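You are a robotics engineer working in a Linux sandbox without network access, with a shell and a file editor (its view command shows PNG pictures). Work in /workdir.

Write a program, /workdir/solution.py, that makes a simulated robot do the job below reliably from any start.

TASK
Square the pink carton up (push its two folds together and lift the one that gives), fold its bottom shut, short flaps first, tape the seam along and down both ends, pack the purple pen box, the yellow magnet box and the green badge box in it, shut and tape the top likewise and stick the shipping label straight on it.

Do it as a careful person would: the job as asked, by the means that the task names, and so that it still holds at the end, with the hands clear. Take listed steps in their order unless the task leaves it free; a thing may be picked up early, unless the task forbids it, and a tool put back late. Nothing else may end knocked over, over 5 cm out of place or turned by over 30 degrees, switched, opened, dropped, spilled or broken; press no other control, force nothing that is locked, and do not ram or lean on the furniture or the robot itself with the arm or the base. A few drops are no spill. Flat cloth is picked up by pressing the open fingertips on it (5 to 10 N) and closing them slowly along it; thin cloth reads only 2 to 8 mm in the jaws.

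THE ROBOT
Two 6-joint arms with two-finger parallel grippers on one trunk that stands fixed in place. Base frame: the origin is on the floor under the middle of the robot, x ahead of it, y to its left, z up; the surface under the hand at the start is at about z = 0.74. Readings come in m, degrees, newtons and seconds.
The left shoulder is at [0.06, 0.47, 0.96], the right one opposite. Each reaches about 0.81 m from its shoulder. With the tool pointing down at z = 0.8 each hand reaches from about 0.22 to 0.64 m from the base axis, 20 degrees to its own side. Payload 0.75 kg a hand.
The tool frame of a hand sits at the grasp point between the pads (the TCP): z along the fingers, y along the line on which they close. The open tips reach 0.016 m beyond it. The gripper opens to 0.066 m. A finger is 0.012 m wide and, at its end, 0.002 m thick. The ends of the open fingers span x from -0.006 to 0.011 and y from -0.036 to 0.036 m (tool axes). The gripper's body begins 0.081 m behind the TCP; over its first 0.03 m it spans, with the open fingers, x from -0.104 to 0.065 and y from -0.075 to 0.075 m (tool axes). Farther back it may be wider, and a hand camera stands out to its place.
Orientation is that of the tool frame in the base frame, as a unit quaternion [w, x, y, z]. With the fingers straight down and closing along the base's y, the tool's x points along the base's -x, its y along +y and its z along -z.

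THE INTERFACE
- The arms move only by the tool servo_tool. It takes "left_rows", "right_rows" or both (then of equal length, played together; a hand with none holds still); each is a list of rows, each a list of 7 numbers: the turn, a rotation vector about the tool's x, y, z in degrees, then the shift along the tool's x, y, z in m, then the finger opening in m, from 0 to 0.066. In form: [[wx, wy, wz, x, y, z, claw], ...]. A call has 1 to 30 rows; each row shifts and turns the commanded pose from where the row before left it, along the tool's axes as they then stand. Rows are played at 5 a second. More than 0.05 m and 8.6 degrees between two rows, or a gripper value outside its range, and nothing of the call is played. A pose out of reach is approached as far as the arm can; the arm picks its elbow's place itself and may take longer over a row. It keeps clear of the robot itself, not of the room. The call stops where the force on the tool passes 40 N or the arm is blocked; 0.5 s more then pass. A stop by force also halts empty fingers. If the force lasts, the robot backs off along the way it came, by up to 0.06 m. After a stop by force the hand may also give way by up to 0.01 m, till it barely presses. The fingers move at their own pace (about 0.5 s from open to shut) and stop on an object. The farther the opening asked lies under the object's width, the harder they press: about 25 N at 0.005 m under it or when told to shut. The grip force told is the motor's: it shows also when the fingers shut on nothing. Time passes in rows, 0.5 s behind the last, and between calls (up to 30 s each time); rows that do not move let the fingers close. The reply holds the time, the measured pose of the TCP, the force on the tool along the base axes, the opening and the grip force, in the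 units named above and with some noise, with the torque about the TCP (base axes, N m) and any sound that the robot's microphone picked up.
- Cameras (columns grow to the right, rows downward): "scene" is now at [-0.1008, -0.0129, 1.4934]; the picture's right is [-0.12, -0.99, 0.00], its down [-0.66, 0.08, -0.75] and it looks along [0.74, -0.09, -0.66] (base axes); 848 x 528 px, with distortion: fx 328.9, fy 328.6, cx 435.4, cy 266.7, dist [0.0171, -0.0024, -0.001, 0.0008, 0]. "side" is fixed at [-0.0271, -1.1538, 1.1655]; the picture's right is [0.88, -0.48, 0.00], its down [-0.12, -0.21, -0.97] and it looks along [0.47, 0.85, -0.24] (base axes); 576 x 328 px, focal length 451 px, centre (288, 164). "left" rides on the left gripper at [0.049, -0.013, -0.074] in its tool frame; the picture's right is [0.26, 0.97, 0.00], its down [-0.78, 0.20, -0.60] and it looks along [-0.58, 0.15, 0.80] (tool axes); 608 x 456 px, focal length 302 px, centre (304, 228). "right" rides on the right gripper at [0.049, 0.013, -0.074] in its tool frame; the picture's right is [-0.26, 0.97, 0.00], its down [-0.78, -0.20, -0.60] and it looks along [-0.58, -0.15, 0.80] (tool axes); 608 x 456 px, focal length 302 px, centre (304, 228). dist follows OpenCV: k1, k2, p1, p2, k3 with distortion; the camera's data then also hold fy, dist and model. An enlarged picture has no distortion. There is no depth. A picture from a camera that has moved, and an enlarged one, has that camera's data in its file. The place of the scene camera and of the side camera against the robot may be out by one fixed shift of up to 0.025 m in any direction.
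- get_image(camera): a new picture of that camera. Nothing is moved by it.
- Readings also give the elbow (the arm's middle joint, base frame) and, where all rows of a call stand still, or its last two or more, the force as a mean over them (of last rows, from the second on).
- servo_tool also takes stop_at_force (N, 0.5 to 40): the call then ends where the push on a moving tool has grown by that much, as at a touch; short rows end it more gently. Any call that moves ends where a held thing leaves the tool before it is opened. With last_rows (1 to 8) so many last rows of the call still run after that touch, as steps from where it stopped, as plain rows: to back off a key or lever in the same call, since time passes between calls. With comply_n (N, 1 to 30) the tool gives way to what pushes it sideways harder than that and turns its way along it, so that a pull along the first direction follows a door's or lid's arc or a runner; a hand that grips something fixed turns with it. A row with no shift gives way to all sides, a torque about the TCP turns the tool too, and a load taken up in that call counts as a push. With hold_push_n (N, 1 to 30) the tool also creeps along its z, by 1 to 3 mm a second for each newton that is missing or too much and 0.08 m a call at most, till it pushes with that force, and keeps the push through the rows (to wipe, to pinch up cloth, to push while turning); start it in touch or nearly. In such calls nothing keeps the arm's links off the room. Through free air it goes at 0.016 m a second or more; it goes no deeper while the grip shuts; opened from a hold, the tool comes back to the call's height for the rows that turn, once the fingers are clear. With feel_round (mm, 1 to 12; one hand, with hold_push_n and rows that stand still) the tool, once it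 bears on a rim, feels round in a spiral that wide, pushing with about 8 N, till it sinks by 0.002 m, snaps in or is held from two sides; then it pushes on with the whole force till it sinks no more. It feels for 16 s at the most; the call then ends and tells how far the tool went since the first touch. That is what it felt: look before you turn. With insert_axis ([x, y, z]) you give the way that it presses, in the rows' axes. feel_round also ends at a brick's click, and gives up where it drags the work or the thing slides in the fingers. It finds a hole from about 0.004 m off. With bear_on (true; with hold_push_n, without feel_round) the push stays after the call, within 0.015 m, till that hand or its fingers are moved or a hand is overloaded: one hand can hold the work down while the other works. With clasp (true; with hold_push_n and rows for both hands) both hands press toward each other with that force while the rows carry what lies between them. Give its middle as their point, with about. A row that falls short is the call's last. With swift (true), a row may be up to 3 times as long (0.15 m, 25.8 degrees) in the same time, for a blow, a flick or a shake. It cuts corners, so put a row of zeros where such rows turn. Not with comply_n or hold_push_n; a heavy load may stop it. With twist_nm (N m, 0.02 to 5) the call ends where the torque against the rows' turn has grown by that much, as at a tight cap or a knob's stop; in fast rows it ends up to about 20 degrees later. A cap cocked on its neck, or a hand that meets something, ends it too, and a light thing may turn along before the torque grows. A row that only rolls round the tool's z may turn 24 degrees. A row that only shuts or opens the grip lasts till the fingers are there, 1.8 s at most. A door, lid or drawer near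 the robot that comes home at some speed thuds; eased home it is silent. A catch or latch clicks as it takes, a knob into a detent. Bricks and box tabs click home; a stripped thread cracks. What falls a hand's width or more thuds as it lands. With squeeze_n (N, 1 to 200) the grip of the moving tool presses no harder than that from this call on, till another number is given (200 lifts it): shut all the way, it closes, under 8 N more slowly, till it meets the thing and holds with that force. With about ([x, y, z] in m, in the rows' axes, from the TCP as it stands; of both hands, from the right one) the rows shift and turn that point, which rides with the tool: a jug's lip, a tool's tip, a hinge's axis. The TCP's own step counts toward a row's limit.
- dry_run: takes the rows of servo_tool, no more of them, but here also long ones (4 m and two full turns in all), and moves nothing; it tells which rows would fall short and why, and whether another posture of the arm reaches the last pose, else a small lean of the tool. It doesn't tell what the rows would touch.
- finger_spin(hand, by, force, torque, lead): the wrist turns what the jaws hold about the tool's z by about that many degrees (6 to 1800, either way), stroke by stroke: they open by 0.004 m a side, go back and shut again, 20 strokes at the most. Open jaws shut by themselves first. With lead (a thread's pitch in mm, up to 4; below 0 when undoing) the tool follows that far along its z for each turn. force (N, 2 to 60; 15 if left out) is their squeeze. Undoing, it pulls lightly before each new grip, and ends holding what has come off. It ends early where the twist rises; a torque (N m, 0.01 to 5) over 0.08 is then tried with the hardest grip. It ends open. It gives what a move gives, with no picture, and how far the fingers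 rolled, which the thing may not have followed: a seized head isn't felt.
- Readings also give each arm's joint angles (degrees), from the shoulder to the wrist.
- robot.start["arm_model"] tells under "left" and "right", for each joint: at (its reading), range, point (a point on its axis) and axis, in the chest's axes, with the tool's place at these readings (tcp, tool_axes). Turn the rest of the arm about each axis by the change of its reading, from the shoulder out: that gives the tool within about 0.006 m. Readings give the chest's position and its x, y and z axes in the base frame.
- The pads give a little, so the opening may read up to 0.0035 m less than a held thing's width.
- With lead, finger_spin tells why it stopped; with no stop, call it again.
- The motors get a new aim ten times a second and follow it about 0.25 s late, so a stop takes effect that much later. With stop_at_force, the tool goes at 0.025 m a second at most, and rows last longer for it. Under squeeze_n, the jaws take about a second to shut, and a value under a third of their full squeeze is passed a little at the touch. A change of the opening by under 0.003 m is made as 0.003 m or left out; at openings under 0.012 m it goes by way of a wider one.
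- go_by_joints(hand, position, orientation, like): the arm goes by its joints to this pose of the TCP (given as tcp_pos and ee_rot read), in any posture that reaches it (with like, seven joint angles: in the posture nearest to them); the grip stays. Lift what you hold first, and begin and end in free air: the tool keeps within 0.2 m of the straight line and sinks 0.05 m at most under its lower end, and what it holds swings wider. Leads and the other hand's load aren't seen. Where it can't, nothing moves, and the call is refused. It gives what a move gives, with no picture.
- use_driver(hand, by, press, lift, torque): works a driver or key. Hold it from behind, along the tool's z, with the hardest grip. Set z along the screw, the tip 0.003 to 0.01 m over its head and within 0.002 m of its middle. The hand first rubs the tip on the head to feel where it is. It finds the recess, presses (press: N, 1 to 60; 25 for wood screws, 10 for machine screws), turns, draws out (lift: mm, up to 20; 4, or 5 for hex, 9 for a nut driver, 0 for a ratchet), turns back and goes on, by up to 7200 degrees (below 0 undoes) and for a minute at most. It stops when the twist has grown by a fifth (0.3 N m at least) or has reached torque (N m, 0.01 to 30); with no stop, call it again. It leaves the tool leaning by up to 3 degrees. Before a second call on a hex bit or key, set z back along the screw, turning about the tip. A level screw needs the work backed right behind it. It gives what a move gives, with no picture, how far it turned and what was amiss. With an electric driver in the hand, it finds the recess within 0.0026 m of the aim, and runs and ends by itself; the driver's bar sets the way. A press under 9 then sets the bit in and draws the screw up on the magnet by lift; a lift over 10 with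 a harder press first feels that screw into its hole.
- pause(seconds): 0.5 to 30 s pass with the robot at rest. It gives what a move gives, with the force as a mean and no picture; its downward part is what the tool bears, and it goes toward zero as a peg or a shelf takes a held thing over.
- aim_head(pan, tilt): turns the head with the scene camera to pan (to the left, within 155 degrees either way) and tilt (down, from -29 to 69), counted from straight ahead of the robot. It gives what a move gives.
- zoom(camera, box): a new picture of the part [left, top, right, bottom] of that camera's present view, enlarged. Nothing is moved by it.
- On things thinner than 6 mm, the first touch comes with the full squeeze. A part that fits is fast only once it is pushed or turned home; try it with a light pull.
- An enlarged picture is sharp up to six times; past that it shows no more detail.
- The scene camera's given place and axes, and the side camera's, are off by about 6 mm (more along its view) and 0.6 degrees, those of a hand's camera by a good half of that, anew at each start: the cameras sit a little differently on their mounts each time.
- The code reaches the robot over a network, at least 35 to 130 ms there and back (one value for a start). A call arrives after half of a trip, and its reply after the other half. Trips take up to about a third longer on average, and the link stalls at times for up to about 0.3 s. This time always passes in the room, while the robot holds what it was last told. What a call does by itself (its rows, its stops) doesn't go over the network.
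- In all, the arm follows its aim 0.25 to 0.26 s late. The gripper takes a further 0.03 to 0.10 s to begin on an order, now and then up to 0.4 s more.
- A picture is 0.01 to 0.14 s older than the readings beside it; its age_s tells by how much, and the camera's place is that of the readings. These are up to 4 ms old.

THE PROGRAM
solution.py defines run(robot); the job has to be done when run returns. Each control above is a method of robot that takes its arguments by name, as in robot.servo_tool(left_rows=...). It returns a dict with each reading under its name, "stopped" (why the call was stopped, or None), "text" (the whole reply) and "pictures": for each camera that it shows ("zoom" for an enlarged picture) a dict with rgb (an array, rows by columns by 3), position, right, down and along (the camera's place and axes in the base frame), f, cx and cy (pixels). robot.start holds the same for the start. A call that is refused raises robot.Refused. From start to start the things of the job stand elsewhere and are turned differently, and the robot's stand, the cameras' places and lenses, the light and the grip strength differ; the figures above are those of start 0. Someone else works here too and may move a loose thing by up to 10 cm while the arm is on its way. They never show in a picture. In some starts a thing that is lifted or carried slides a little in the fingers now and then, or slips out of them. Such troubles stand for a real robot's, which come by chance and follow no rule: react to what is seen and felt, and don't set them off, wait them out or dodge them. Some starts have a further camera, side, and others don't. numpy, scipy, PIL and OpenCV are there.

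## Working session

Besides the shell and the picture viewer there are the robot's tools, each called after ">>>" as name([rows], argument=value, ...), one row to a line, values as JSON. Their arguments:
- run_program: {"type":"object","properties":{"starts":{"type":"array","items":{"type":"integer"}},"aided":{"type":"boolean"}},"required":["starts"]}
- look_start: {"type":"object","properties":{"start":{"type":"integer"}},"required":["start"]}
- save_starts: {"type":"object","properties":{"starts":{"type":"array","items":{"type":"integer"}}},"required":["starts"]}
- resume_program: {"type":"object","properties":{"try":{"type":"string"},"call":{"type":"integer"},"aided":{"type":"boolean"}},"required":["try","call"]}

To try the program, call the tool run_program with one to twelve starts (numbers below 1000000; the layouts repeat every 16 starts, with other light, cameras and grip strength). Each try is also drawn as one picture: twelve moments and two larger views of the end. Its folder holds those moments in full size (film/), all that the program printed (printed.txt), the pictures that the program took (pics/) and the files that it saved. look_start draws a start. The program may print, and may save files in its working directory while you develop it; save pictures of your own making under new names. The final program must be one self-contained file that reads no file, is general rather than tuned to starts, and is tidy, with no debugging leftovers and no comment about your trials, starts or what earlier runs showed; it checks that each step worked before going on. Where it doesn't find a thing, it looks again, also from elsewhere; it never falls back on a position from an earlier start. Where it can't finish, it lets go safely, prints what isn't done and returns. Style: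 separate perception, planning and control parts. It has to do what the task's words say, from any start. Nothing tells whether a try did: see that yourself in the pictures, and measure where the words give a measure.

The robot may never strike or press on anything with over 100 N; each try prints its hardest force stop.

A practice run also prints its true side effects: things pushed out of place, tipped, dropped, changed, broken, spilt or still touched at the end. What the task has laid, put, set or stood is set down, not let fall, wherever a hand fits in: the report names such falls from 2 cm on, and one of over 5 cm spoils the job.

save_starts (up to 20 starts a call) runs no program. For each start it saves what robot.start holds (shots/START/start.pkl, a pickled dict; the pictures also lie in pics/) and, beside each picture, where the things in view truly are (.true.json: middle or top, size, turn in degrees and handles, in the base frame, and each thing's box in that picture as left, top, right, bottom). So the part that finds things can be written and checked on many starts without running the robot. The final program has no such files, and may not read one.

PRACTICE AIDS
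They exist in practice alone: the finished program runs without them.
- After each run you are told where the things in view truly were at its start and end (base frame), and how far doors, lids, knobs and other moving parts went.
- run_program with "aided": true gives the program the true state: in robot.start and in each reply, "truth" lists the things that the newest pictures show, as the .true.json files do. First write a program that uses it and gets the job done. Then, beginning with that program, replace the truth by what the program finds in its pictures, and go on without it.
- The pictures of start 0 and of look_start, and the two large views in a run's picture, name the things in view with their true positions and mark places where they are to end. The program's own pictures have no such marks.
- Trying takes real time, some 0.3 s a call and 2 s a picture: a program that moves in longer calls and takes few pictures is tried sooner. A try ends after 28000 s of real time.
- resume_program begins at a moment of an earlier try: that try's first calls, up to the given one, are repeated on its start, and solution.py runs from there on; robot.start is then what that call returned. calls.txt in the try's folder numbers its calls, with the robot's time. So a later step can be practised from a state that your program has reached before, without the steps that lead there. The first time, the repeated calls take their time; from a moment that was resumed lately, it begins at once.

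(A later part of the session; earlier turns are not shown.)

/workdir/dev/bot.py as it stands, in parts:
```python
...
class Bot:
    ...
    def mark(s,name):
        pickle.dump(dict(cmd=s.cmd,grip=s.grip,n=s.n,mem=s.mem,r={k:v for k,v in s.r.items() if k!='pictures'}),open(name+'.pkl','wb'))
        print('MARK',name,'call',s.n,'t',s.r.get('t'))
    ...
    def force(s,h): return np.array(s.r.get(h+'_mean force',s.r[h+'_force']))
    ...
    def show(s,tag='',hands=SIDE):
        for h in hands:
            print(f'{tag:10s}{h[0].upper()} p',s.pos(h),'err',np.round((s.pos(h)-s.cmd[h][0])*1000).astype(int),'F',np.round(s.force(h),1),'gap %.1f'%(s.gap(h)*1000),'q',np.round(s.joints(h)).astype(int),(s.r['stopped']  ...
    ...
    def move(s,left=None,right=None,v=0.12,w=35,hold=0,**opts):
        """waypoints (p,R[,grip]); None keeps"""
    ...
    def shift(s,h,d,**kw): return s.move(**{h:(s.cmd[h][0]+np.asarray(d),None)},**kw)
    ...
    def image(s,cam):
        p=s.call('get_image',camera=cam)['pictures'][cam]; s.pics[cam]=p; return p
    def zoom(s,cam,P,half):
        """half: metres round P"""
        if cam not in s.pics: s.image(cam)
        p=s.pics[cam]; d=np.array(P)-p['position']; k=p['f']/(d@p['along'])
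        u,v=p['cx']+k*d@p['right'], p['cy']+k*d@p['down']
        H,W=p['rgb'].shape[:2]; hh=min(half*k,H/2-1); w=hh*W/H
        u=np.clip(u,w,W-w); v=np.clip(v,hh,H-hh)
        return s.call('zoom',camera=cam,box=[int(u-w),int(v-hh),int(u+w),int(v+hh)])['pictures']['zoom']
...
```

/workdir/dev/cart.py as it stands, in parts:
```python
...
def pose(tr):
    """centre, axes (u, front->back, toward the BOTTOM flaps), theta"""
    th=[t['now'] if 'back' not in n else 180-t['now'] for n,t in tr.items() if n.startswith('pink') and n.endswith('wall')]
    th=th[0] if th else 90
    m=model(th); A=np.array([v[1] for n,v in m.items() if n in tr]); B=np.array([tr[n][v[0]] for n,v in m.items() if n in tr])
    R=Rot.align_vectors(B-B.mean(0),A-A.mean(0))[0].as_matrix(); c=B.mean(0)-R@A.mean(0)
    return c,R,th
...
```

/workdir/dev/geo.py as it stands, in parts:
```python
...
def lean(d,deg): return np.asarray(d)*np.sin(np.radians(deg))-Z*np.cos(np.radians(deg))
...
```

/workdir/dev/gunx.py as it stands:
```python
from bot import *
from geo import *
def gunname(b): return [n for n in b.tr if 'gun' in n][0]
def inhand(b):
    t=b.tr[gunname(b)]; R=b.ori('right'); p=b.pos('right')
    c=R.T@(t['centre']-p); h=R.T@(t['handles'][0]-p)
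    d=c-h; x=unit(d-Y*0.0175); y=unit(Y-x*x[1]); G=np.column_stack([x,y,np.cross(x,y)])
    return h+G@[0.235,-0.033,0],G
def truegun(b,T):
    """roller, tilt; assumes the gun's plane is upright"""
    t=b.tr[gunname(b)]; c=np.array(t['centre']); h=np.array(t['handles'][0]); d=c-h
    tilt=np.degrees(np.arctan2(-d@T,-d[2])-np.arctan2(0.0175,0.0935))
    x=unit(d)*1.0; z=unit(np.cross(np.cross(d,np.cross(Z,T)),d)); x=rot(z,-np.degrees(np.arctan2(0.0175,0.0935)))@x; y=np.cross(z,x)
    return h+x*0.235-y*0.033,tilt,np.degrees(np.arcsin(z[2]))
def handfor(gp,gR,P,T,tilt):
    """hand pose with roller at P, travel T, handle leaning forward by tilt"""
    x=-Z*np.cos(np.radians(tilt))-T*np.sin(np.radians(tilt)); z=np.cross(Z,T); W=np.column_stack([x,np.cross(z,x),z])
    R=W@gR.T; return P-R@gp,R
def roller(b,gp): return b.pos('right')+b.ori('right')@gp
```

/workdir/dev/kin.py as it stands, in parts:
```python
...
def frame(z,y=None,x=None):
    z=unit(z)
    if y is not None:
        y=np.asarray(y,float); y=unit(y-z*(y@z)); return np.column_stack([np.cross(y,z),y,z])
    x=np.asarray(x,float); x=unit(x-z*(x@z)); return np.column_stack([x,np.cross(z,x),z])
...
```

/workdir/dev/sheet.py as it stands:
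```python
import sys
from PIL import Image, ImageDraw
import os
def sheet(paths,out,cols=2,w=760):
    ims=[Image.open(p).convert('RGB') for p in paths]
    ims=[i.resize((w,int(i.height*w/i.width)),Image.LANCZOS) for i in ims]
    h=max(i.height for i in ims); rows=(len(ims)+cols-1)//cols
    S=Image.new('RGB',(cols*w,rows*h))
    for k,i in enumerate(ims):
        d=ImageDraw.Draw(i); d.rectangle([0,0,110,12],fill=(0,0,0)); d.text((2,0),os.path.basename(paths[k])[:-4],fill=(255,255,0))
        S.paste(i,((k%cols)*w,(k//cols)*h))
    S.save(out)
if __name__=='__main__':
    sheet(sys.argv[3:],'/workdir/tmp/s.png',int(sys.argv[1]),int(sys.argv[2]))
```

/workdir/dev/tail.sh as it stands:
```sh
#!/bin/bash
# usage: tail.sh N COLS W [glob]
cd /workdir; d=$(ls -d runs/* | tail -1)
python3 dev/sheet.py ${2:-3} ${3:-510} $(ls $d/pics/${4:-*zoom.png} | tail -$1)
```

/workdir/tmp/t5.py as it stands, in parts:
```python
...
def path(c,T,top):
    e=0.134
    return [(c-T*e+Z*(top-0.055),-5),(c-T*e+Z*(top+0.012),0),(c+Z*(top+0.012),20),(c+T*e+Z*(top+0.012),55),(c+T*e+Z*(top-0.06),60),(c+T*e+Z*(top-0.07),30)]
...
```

View /workdir/tmp/s.png

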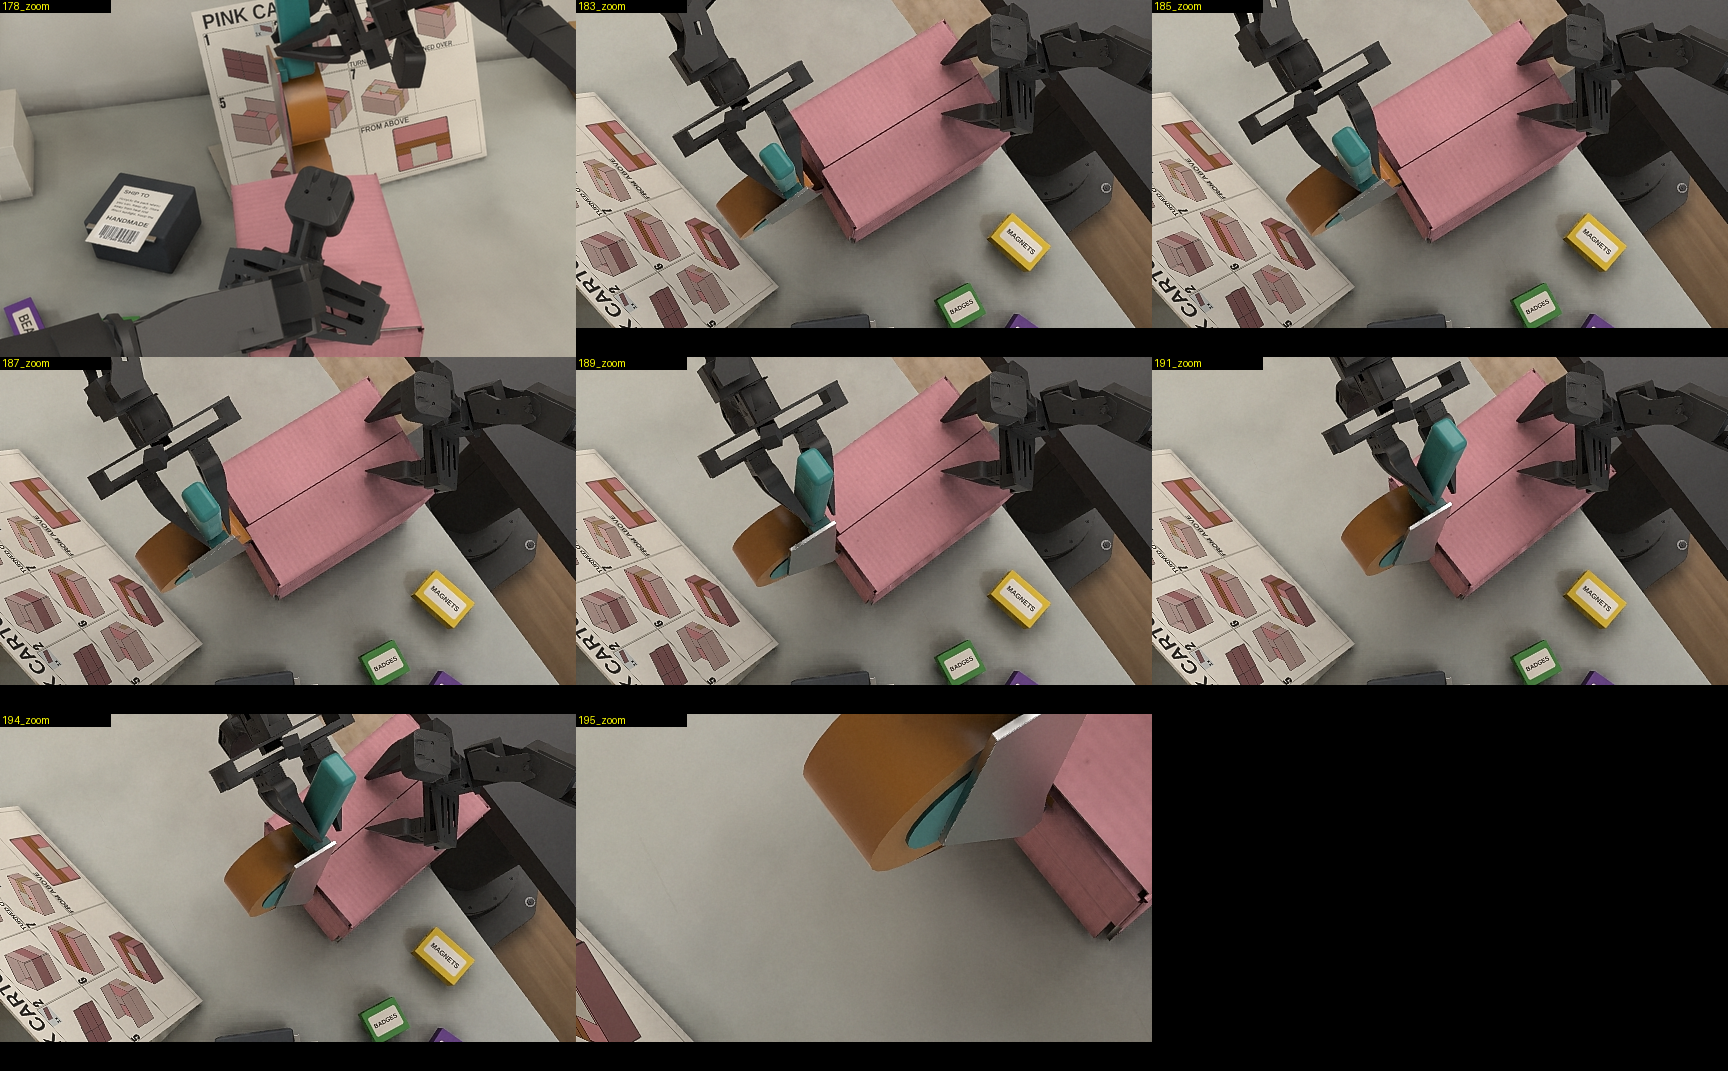

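```bash
cd /workdir; python3 dev/sheet.py 3 560 runs/002_start0/pics/*zoom.png runs/003_start0/pics/*zoom.png
```

```text
(no output)
```

View /workdir/tmp/s.png

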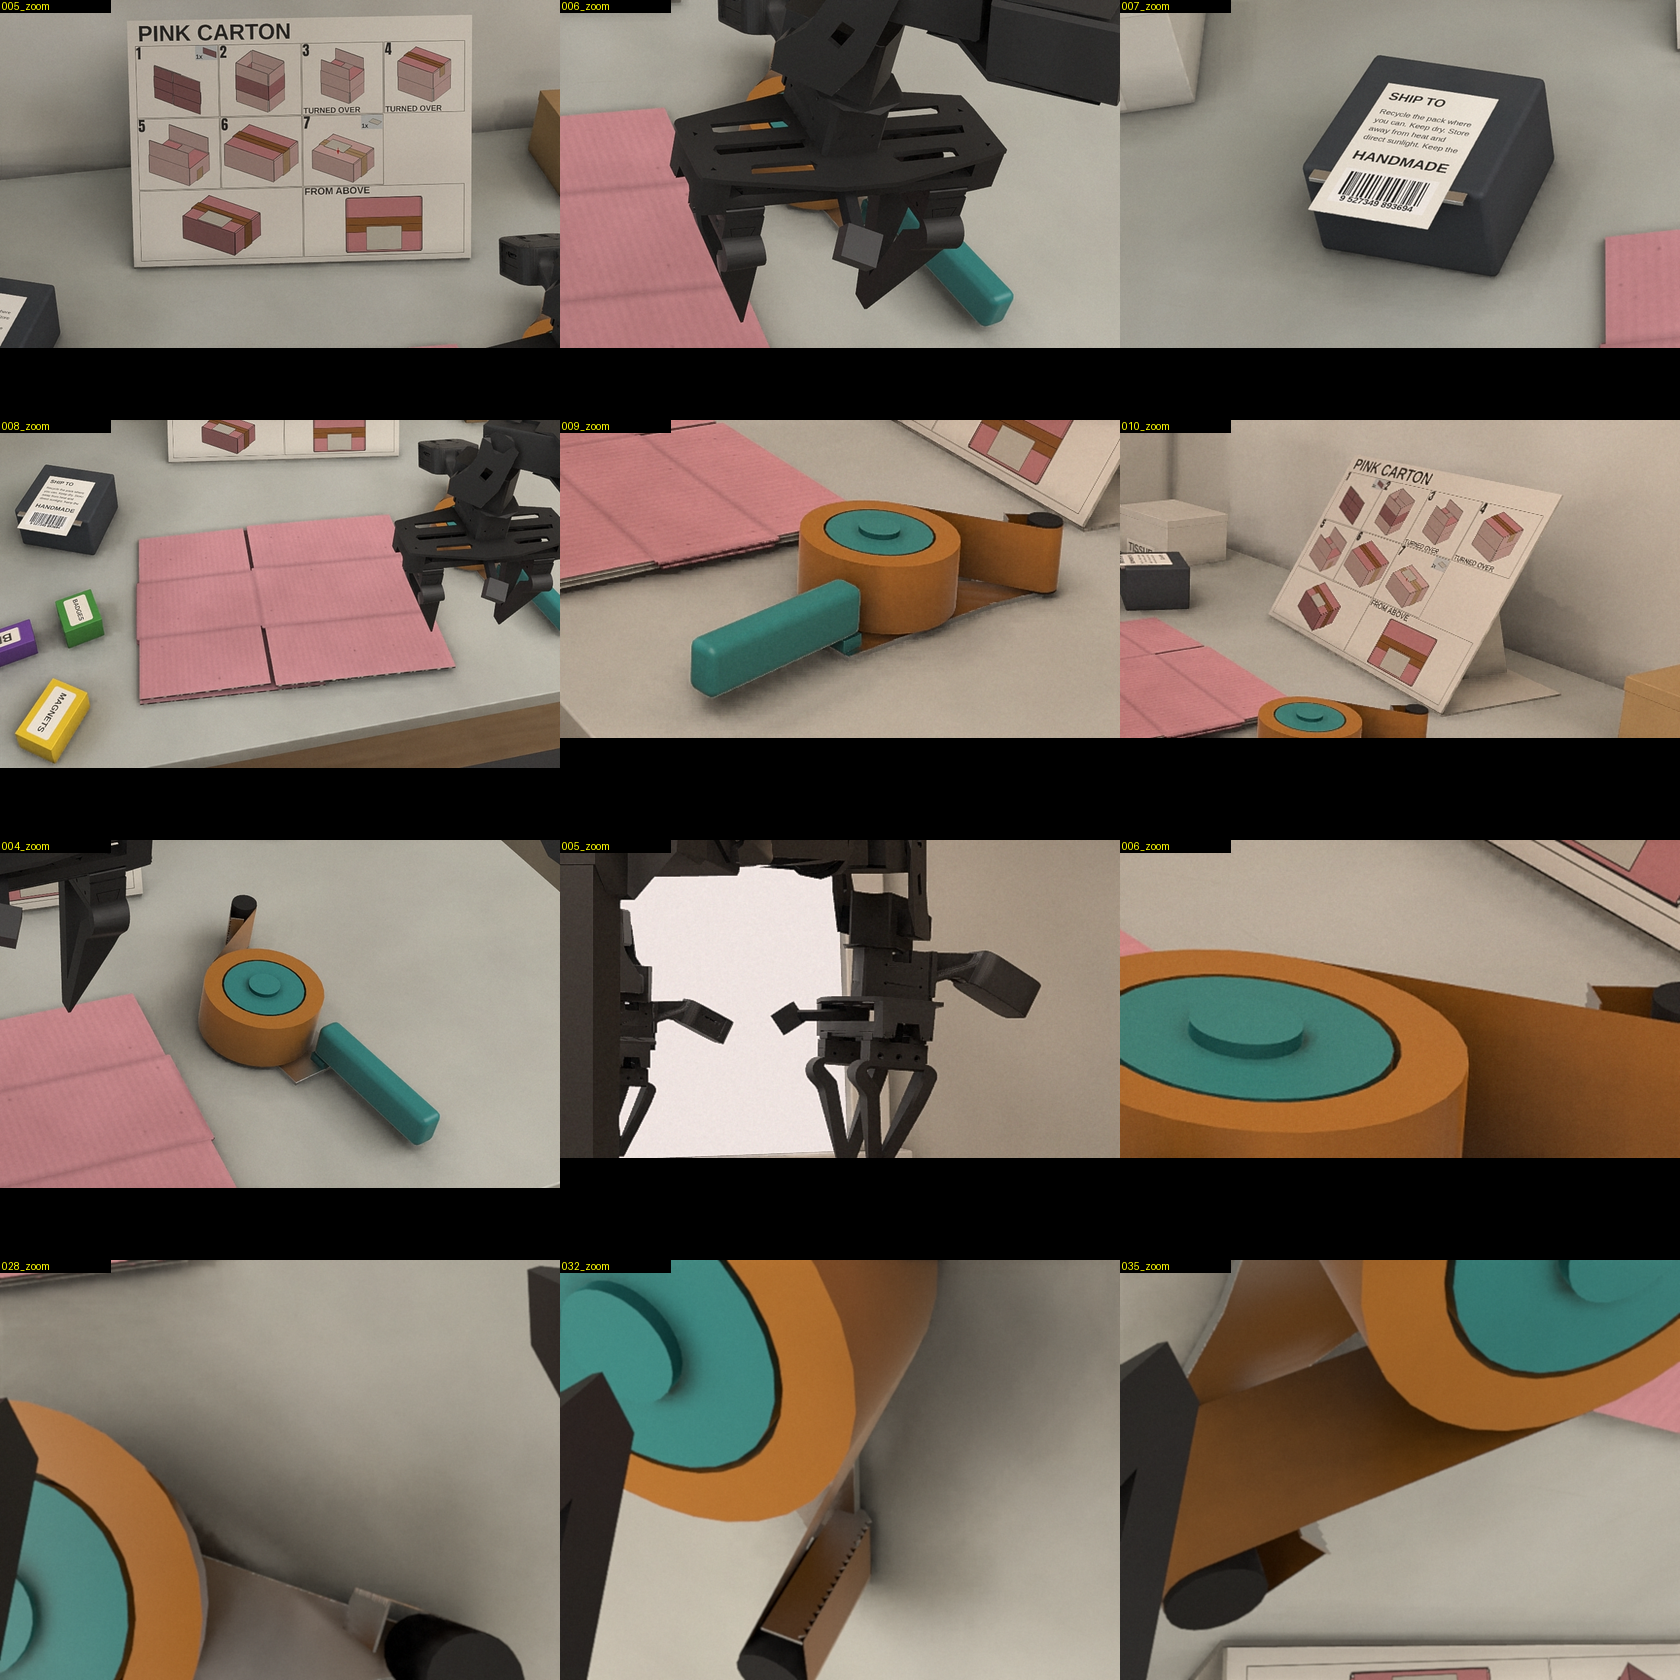

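```bash
cd /workdir; cat > solution.py <<'EOF'
import sys; sys.path.insert(0,'/workdir/dev')
from cart import *
from gunx import *
def run(robot):
    b=Bot(robot,'/workdir/runs/038_start11/near.pkl')
    b.image('scene'); gp,gR,c,u=[b.mem[k] for k in ('gp','gR','c','u')]; a=np.cross(Z,u); T=-u
    B=np.array([u,a,Z]); b.show('0')
    b.shift('left',-Z*0.012)
    cm=B@(b.cmd['right'][0]+b.cmd['right'][1]@gp-c); print('cmd roller',cm)
    def go(d,tilt,tag,**kw):
        cm[:]+=np.array(d)/1000
        b.move(right=handfor(gp,gR,c+B.T@cm,T,tilt),hold=2,v=0.03,w=12,**kw); b.show(tag,['right'])
        b.zoom('side',c+u*0.12+Z*0.04,0.1); cc,R,th=pose(b.tr); P,tl,ro=truegun(b,T)
        print('    true',np.round(B@(P-cc)*1000),'read',np.round(B@(roller(b,gp)-cc)*1000),'tilt %.0f roll %.0f'%(tl,ro),'moved',np.round(B@(cc-c)*1000),[n for n in b.tr if not n.startswith('pink') and 'box' not in n and 'gun' not in n and 'label' not in n])
        return B@(P-cc)*1000
    p=go([0,0,0],0,'0')
    p=go([136-p[0]-20,-p[1],-p[2]],0,'touch')
    p=go([-10,-p[1],0],0,'press')
    p=go([0,-p[1]/2,20],0,'up')
    p=go([0,-p[1]/2,20],3,'up')
    p=go([0,-p[1]/2,15],10,'up')
    p=go([0,-p[1]/2,15],18,'up')
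    p=go([-5,-p[1]/2,8],20,'corner')
    b.mark('corner')
    p=go([-15,-p[1]/2,0],20,'top')
    p=go([-15,-p[1]/2,-8],20,'top')
    p=go([-25,-p[1]/2,-4],20,'top')
    p=go([-25,-p[1]/2,0],20,'top')
    b.mark('top')
EOF
```

```text
(no output)
```

>>> resume_program(try="038_start11", call=140, aided=true)

```text
start 11: the program ran to its end; ended at 285 s after 27 calls; force stops 0; side effects: order carton back bottom is still touched; order carton front bottom is still touched; order gun is still touched; picture: runs/040_start11/film.png
truly, at the start (base frame, m): pink carton middle [0.461, -0.084, 0.742], turned -97.0 degrees; purple pen box middle [0.489, 0.245, 0.755], turned -160.0 degrees; pink carton inside top [0.417, -0.079, 0.828], turned -97.0 degrees; yellow magnet box middle [0.353, 0.112, 0.756], turned 101.0 degrees; green badge box middle [0.497, 0.152, 0.758], turned 174.0 degrees; shipping label middle [0.648, 0.115, 0.815], turned -118.0 degrees; pink carton front bottom flap middle [0.368, -0.073, 0.742], turned to 0.0 degrees (shut 90.0, open 0.0); pink carton left bottom flap middle [0.376, -0.038, 0.749], turned to 0.0 degrees (shut 90.0, open 0.0); pink carton back bottom flap middle [0.347, -0.241, 0.752], turned to 0.0 degrees (shut 90.0, open 0.0); pink carton left wall middle [0.466, -0.05, 0.749], turned to 2.0 degrees (shut 90.0, open 0.0); pink carton back wall middle [0.44, -0.253, 0.752], turned to 178.0 degrees (shut 90.0, open 0.0); pink carton left top flap middle [0.555, -0.061, 0.749], turned to 0.0 degrees (shut 90.0, open 0.0); pink carton front top flap middle [0.554, -0.096, 0.742], turned to 0.0 degrees (shut 90.0, open 0.0); pink carton back top flap middle [0.533, -0.265, 0.752], turned to 0.0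 degrees (shut 90.0, open 0.0)
truly, at the end (base frame, m): pink carton middle [0.421, -0.187, 0.876], turned -1.0 degrees; purple pen box middle [0.489, 0.245, 0.755], turned -160.0 degrees; pink carton inside top [0.422, -0.1, 0.921], turned -1.0 degrees; yellow magnet box middle [0.352, 0.118, 0.756], turned 103.0 degrees; green badge box middle [0.481, 0.143, 0.758], turned 173.0 degrees; shipping label middle [0.648, 0.115, 0.815], turned -118.0 degrees; pink carton left bottom flap middle [0.346, -0.101, 0.923], turned to 90.0 degrees (shut 90.0, open 0.0); pink carton front bottom flap middle [0.421, -0.144, 0.927], turned to 90.3 degrees (shut 90.0, open 0.0); pink carton left wall middle [0.303, -0.099, 0.876], turned to 87.9 degrees (shut 90.0, open 0.0); pink carton back bottom flap middle [0.428, -0.057, 0.928], turned to 89.1 degrees (shut 90.0, open 0.0); teal tape gun middle [0.453, -0.109, 1.092], turned 7.0 degrees; pink carton back wall middle [0.429, -0.014, 0.876], turned to 92.1 degrees (shut 90.0, open 0.0); pink carton right bottom flap middle [0.503, -0.1, 0.923], turned to 90.0 degrees (shut 90.0, open 0.0); pink carton left top flap middle [0.304, -0.099, 0.787], turned to 1.2 degrees (shut 90.0, open 0.0); pink carton front top flap middle [0.421, -0.186, 0.783], turned to 1.6 degrees (shut 90.0, open 0.0); pink carton back top flap middle [0.429, -0.013, 0.783], turned to -0.1 degrees (shut 90.0, open 0.0)
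truly, parts that move: pink carton front bottom flap turns from 90 (shut) to 0 (open) degrees: 0 at the start, 0 to 90.3 on the way, 90.3 at the end; pink carton left bottom flap turns from 90 (shut) to 0 (open) degrees: 0 at the start, 0 to 90 on the way, 90 at the end; pink carton back bottom flap turns from 90 (shut) to 0 (open) degrees: 0 at the start, 0 to 89.1 on the way, 89.1 at the end; pink carton left wall turns from 90 (shut) to 0 (open) degrees: 2 at the start, 2 to 87.9 on the way, 87.9 at the end; pink carton back wall turns from 90 (shut) to 0 (open) degrees: 178 at the start, 92.1 to 178 on the way, 92.1 at the end; pink carton left top flap turns from 90 (shut) to 0 (open) degrees: 0 at the start, 0 to 1.2 on the way, 1.2 at the end; pink carton front top flap turns from 90 (shut) to 0 (open) degrees: 0 at the start, 0 to 1.9 on the way, 1.6 at the end; pink carton back top flap turns from 90 (shut) to 0 (open) degrees: 0 at the start, -0.1 to 0 on the way, -0.1 at the end
e
   NOTE ['right hand out of reach, approached as far as the arm can: row 4 (row 4: the arm is stretched; short by 0.005 m and 1.0 degrees)']
0         R p [ 0.619 -0.108  1.083] err [ -1  -1 -20] F [-2.7 -0.7 -4.7] gap 21.7 q [ 18  57  18  66  76 109] 
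    true [154.  -9.  -4.] read [152.  -7.  -1.] tilt -0 roll 3 moved [ 0. -2.  0.] []
touch     R p [ 0.595 -0.111  1.071] err [ 13 -15 -36] F [ 9.9  1.7 -3.7] gap 21.7 q [18 42 48 69 68 95] 
    true [136. -13. -16.] read [128. -14. -13.] tilt 2 roll 3 moved [ 0. -2. -0.] []
press     R p [ 0.587 -0.095  1.072] err [ 14 -12 -35] F [ 9.6  2.3 -3.4] gap 21.7 q [20 42 49 69 66 95] 
    true [137.   2. -16.] read [124.  -2. -12.] tilt 3 roll 2 moved [-4.  3. -0.] []
up        R p [ 0.585 -0.095  1.091] err [ 12 -11 -36] F [ 1.2 -0.8 -6. ] gap 22.0 q [20 42 46 68 68 99] 
    true [134.   7.   2.] read [120.  -2.   7.] tilt 3 roll 1 moved [-4.  3. -0.] []
up        R p [ 0.575 -0.095  1.114] err [ 13  -9 -35] F [ 7.9  2.  -3.7] gap 22.0 q [21 38 48 67 67 98] 
    true [134.   8.  23.] read [121.  -3.  28.] tilt 6 roll -0 moved [-4.  3. -0.] []
up        R p [ 0.548 -0.096  1.132] err [ 13  -7 -33] F [ 8.   2.1 -3.2] gap 22.0 q [22 30 59 68 63 89] 
    true [136.   8.  42.] read [121.  -6.  44.] tilt 14 roll -0 moved [-4.  3. -0.] []
up        R p [ 0.515 -0.096  1.148] err [  9  -5 -29] F [ 5.3  1.8 -2.9] gap 21.7 q [24 21 70 70 58 79] 
    true [127.  16.  63.] read [116.  -6.  62.] tilt 20 roll -3 moved [-4.  3. -0.] []
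corner    R p [ 0.5   -0.1    1.154] err [  7  -1 -31] F [ 5.   2.  -2.9] gap 21.7 q [24 18 74 70 58 76] 
    true [108.  11.  67.] read [106. -10.  68.] tilt 19 roll -3 moved [-4.  3. -0.] []
MARK corner call 159 t 278.0
top       R p [ 0.485 -0.106  1.155] err [  7  -3 -29] F [ 4.5  2.1 -2.6] gap 21.7 q [24 15 79 71 57 75] 
    true [94.  5. 69.] read [ 92. -17.  70.] tilt 19 roll -3 moved [-4.  3. -0.] []
top       R p [ 0.468 -0.107  1.151] err [  5  -2 -25] F [ 4.6  1.8 -2.7] gap 21.7 q [25 11 85 73 55 72] 
    true [79.  4. 66.] read [ 76. -18.  66.] tilt 20 roll -3 moved [-4.  3. -0.] []
top       R p [ 0.442 -0.108  1.15 ] err [  4  -3 -22] F [ 4.1  1.5 -1.6] gap 21.7 q [26  7 91 74 53 70] 
    true [56.  2. 65.] read [ 52. -20.  65.] tilt 20 roll -3 moved [-4.  3. -0.] []
top       R p [ 0.418 -0.107  1.15 ] err [  5  -2 -22] F [ 3.7  1.3 -2. ] gap 21.7 q [28  3 96 75 51 69] 
    true [31.  1. 65.] read [ 28. -21.  65.] tilt 20 roll -3 moved [-4.  3. -0.] []
MARK top call 167 t 285.3
```

```bash
cd /workdir; dev/tail.sh 9 3 480
```

```text
(no output)
```

View /workdir/tmp/s.png

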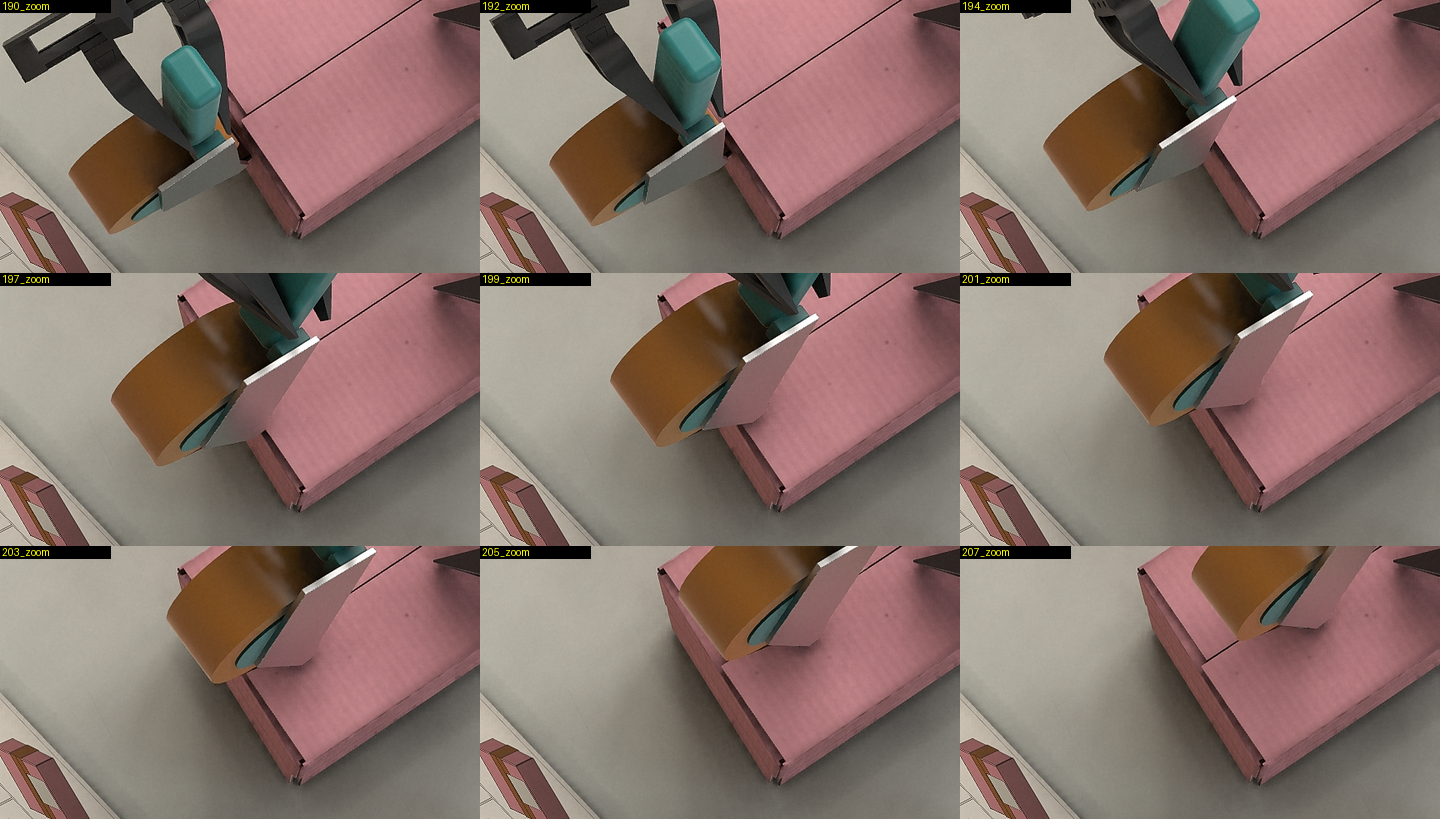

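```bash
cd /workdir; cat > solution.py <<'EOF'
import sys; sys.path.insert(0,'/workdir/dev')
from cart import *
from gunx import *
def run(robot):
    b=Bot(robot,'/workdir/runs/040_start11/corner.pkl')
    b.image('scene'); gp,gR,c,u=[b.mem[k] for k in ('gp','gR','c','u')]; a=np.cross(Z,u); T=-u
    B=np.array([u,a,Z])
    cm=B@(b.cmd['right'][0]+b.cmd['right'][1]@gp-c); print('cmd roller',cm)
    def go(d,tilt,tag,**kw):
        cm[:]+=np.array(d)/1000
        b.move(right=handfor(gp,gR,c+B.T@cm,T,tilt),hold=2,v=0.03,w=12,**kw); b.show(tag,['right'])
        b.zoom('side',c+u*0.1+Z*0.04,0.1); cc,R,th=pose(b.tr); P,tl,ro=truegun(b,T)
        print('    true',np.round(B@(P-cc)*1000),'read',np.round(B@(roller(b,gp)-cc)*1000),'tilt %.0f roll %.0f'%(tl,ro),'moved',np.round(B@(cc-c)*1000),[n for n in b.tr if not n.startswith('pink') and 'box' not in n and 'gun' not in n and 'label' not in n])
        return B@(P-cc)*1000
    p=go([-5,-8,-15],20,'press')
    p=go([0,-p[1]/2,-15],20,'press')
    p=go([-20,-p[1]/2,0],20,'roll')
    p=go([0,-p[1]/2,-15],20,'press')
    p=go([-20,-p[1]/2,0],20,'roll')
    p=go([-20,-p[1]/2,0],20,'roll')
    p=go([-20,-p[1]/2,0],20,'roll')
    b.mark('top')
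    p=go([0,0,60],20,'lift')
    p=go([0,0,30],20,'lift')
EOF
```

```text
(no output)
```

>>> resume_program(try="040_start11", call=159, aided=true)

```text
start 11: the program ran to its end; ended at 295 s after 20 calls; force stops 0; side effects: order carton back bottom is still touched; order carton front bottom is still touched; order gun is still touched; picture: runs/041_start11/film.png
truly, at the start (base frame, m): pink carton middle [0.461, -0.084, 0.742], turned -97.0 degrees; purple pen box middle [0.489, 0.245, 0.755], turned -160.0 degrees; pink carton inside top [0.417, -0.079, 0.828], turned -97.0 degrees; yellow magnet box middle [0.353, 0.112, 0.756], turned 101.0 degrees; green badge box middle [0.497, 0.152, 0.758], turned 174.0 degrees; shipping label middle [0.648, 0.115, 0.815], turned -118.0 degrees; pink carton front bottom flap middle [0.368, -0.073, 0.742], turned to 0.0 degrees (shut 90.0, open 0.0); pink carton left bottom flap middle [0.376, -0.038, 0.749], turned to 0.0 degrees (shut 90.0, open 0.0); pink carton back bottom flap middle [0.347, -0.241, 0.752], turned to 0.0 degrees (shut 90.0, open 0.0); pink carton left wall middle [0.466, -0.05, 0.749], turned to 2.0 degrees (shut 90.0, open 0.0); pink carton back wall middle [0.44, -0.253, 0.752], turned to 178.0 degrees (shut 90.0, open 0.0); pink carton left top flap middle [0.555, -0.061, 0.749], turned to 0.0 degrees (shut 90.0, open 0.0); pink carton front top flap middle [0.554, -0.096, 0.742], turned to 0.0 degrees (shut 90.0, open 0.0); pink carton back top flap middle [0.533, -0.265, 0.752], turned to 0.0 degrees (shut 90.0, open 0.0)
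truly, at the end (base frame, m): pink carton middle [0.421, -0.187, 0.876], turned -1.0 degrees; purple pen box middle [0.489, 0.245, 0.755], turned -160.0 degrees; pink carton inside top [0.422, -0.1, 0.921], turned -1.0 degrees; yellow magnet box middle [0.352, 0.118, 0.756], turned 103.0 degrees; green badge box middle [0.481, 0.143, 0.758], turned 173.0 degrees; shipping label middle [0.648, 0.115, 0.815], turned -118.0 degrees; pink carton left bottom flap middle [0.346, -0.101, 0.923], turned to 90.0 degrees (shut 90.0, open 0.0); pink carton front bottom flap middle [0.421, -0.144, 0.927], turned to 90.3 degrees (shut 90.0, open 0.0); pink carton left wall middle [0.303, -0.099, 0.876], turned to 87.8 degrees (shut 90.0, open 0.0); pink carton back bottom flap middle [0.428, -0.057, 0.928], turned to 89.4 degrees (shut 90.0, open 0.0); teal tape gun middle [0.446, -0.116, 1.14], turned 8.0 degrees; pink carton back wall middle [0.429, -0.014, 0.876], turned to 92.2 degrees (shut 90.0, open 0.0); pink carton right bottom flap middle [0.503, -0.1, 0.923], turned to 90.1 degrees (shut 90.0, open 0.0); pink carton left top flap middle [0.304, -0.099, 0.787], turned to 1.2 degrees (shut 90.0, open 0.0); pink carton front top flap middle [0.421, -0.186, 0.783], turned to 1.6 degrees (shut 90.0, open 0.0); pink carton back top flap middle [0.429, -0.013, 0.783], turned to -0.1 degrees (shut 90.0, open 0.0)
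truly, parts that move: pink carton front bottom flap turns from 90 (shut) to 0 (open) degrees: 0 at the start, 0 to 90.3 on the way, 90.3 at the end; pink carton left bottom flap turns from 90 (shut) to 0 (open) degrees: 0 at the start, 0 to 90 on the way, 90 at the end; pink carton back bottom flap turns from 90 (shut) to 0 (open) degrees: 0 at the start, 0 to 89.9 on the way, 89.4 at the end; pink carton left wall turns from 90 (shut) to 0 (open) degrees: 2 at the start, 2 to 87.9 on the way, 87.8 at the end; pink carton back wall turns from 90 (shut) to 0 (open) degrees: 178 at the start, 92.1 to 178 on the way, 92.2 at the end; pink carton left top flap turns from 90 (shut) to 0 (open) degrees: 0 at the start, 0 to 1.2 on the way, 1.2 at the end; pink carton front top flap turns from 90 (shut) to 0 (open) degrees: 0 at the start, 0 to 1.9 on the way, 1.6 at the end; pink carton back top flap turns from 90 (shut) to 0 (open) degrees: 0 at the start, -0.1 to 0 on the way, -0.1 at the end
cmd roller [0.103 0.002 0.1  ]
   NOTE ['heard: rip']
press     R p [ 0.489 -0.105  1.15 ] err [  2   1 -19] F [4.2 1.8 0.2] gap 21.7 q [24 16 79 73 57 72] 
    true [102.  12.  65.] read [100. -13.  66.] tilt 20 roll -4 moved [-4.  3. -0.] []
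press     R p [ 0.485 -0.11   1.149] err [-3  2 -5] F [2.8 1.4 4.9] gap 21.7 q [23 14 82 76 57 68] 
    true [101.   9.  65.] read [100. -13.  65.] tilt 22 roll -5 moved [-4.  3. -0.] []
   NOTE ['heard: rip']
roll      R p [ 0.47  -0.118  1.149] err [ 3 -2 -6] F [3.6 1.4 4.2] gap 21.7 q [23 10 87 76 56 66] 
    true [89.  0. 66.] read [ 87. -23.  65.] tilt 22 roll -5 moved [-4.  3. -0.] []
press     R p [ 0.466 -0.116  1.147] err [-2  0  7] F [1.5 1.1 9.9] gap 21.7 q [24 10 89 79 56 63] 
    true [90.  2. 65.] read [ 86. -16.  63.] tilt 24 roll -5 moved [-4.  3. -0.] []
roll      R p [ 0.451 -0.121  1.142] err [ 4 -5  3] F [3.2 1.  6.9] gap 22.0 q [24  7 94 79 54 61] 
    true [90. -1. 65.] read [ 73. -25.  59.] tilt 28 roll -5 moved [-4.  3. -0.] []
roll      R p [ 0.432 -0.12   1.139] err [ 4 -6  0] F [2.9 1.  6.4] gap 22.4 q [25  4 98 80 53 60] 
    true [76. -1. 65.] read [ 53. -26.  56.] tilt 29 roll -5 moved [-4.  3. -0.] []
   NOTE ['heard: rip']
roll      R p [ 0.411 -0.118  1.139] err [ 4 -5 -1] F [3.1 0.8 5.8] gap 22.4 q [ 27   1 102  81  51  59] 
    true [56. -2. 65.] read [ 33. -25.  56.] tilt 29 roll -5 moved [-4.  3. -0.] []
MARK top call 175 t 290.3
   NOTE ['heard: rip']
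lift      R p [ 0.41  -0.115  1.171] err [  3  -2 -29] F [-0.2 -0.6 -6.1] gap 21.7 q [28  0 95 72 53 74] 
    true [21. -5. 85.] read [ 19. -29.  86.] tilt 20 roll -4 moved [-4.  3.  0.] []
lift      R p [ 0.411 -0.114  1.2  ] err [  3  -1 -29] F [-0.5  0.3 -6. ] gap 21.7 q [28  0 89 68 55 81] 
    true [ 20.  -5. 113.] read [ 19. -29. 115.] tilt 19 roll -4 moved [-4.  3.  0.] []
```

```bash
cd /workdir; dev/tail.sh 9 3 480
```

```text
(no output)
```

View /workdir/tmp/s.png

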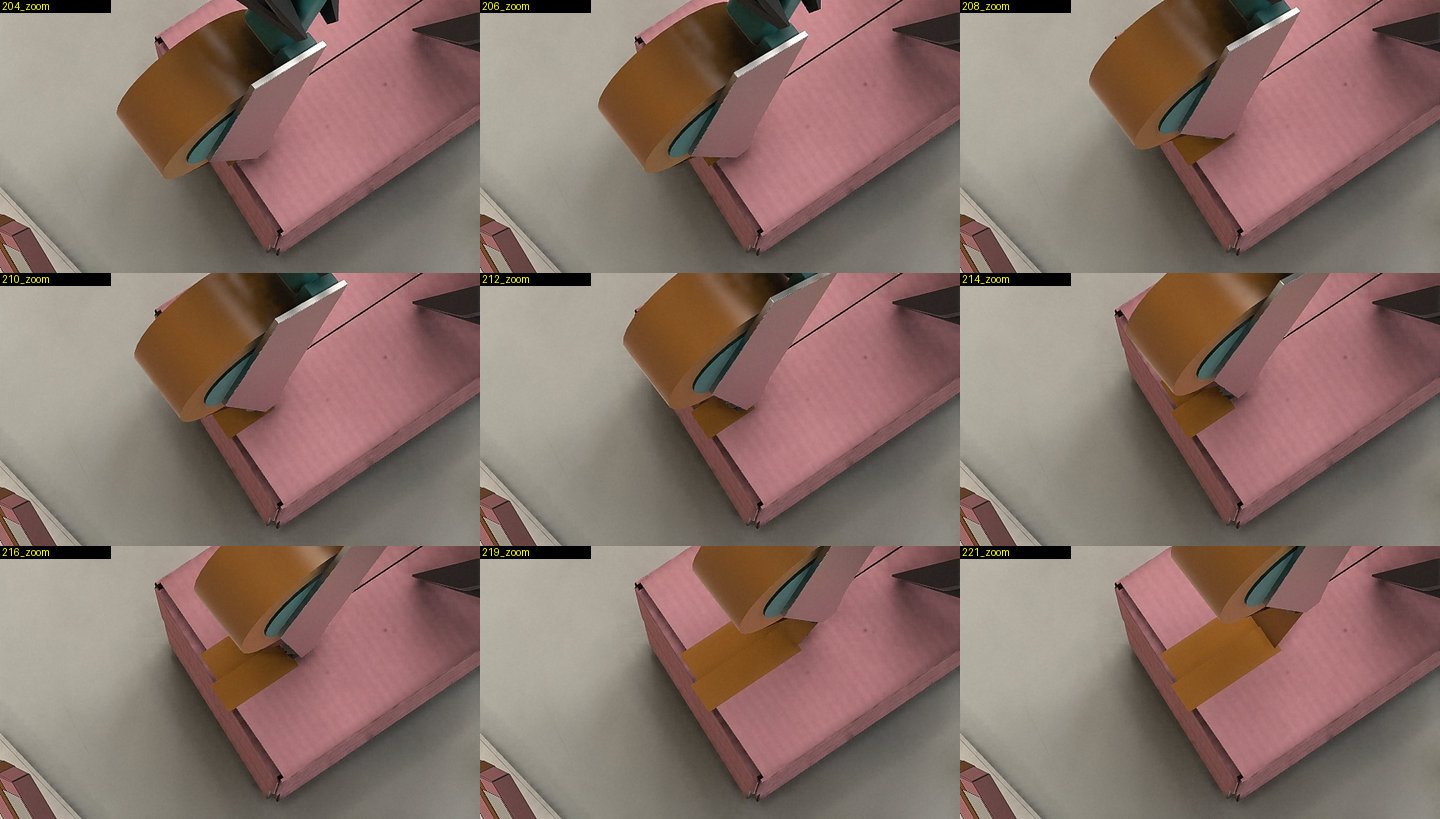

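```bash
cd /workdir
cat > dev/tp.py <<'EOF'
from cart import *
from gunx import *
class Tp:
    def __init__(s,b):
        s.b=b; s.gp,s.gR,s.c,s.u=[b.mem[k] for k in ('gp','gR','c','u')]; s.a=np.cross(Z,s.u); s.B=np.array([s.u,s.a,Z]); s.cam='side'; s.at=0.0; s.half=0.16
        s.cm=s.B@(b.cmd['right'][0]+b.cmd['right'][1]@s.gp-s.c); print('cmd roller',s.cm)
    def go(s,d,tilt,tag,v=0.03,**kw):
        b=s.b; s.cm+=np.array(d)/1000
        b.move(right=handfor(s.gp,s.gR,s.c+s.B.T@s.cm,-s.u,tilt),hold=2,v=v,w=12,**kw)
        return s.see(tag)
    def see(s,tag):
        b=s.b
        b.zoom(s.cam,s.c+s.u*s.at+Z*0.04,s.half); cc,R,th=pose(b.tr); P,tl,ro=truegun(b,-s.u); I=lambda v:np.round(s.B@v*1000).astype(int)
        print(tag,'true',I(P-cc),'read',I(roller(b,s.gp)-cc),'cmd',I(s.c+s.B.T@s.cm-cc),'F',np.round(s.B@b.force('right')).astype(int),'tilt %.0f roll %.0f'%(tl,ro),'mv',I(cc-s.c)[:2],' '.join('%.0f'%t['now'] for n,t in sorted(b.tr.items()) if n.endswith('flap') and ('front' in n or 'back' in n) and abs(t['now'])>5),*[n for n in b.tr if not n.startswith('pink') and 'box' not in n and 'gun' not in n and 'label' not in n])
        return s.B@(P-cc)*1000
EOF
cat > solution.py <<'EOF'
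import sys; sys.path.insert(0,'/workdir/dev')
from tp import *
def run(robot):
    b=Bot(robot,'/workdir/runs/041_start11/top.pkl'); b.show('0')
    t=Tp(b); go=t.go; c,u=t.c,t.u
    p=go([15,0,18],20,'ease')
    pL,RL=b.cmd['left']
    b.shift('left',Z*0.05); t.see('letgo')
    b.move(left=(pL+Z*0.08+Y*0.2,RL))
    p=go([-25,-p[1]/2,0],20,'roll')
    p=go([-30,-p[1]/2,5],25,'roll')
    p=go([-30,-p[1]/2,5],30,'roll')
    p=go([-30,-p[1]/2,8],35,'roll')
    p=go([-25,-p[1]/2,-15],45,'roll')
    R=frame(lean(rot(Z,-60)@X,45),y=rot(Z,30)@X)
    P=c+u*0.06+Z*0.06
    b.move(left=[(P+Z*0.08+Y*0.1,R,0.0),(P+Z*0.04,R),(P-Z*0.003,R)],hold=2); b.show('hold',['left'])
    p=go([-10,-p[1]/2,0],55,'roll')
    b.mark('end')
EOF
```

```text
(no output)
```

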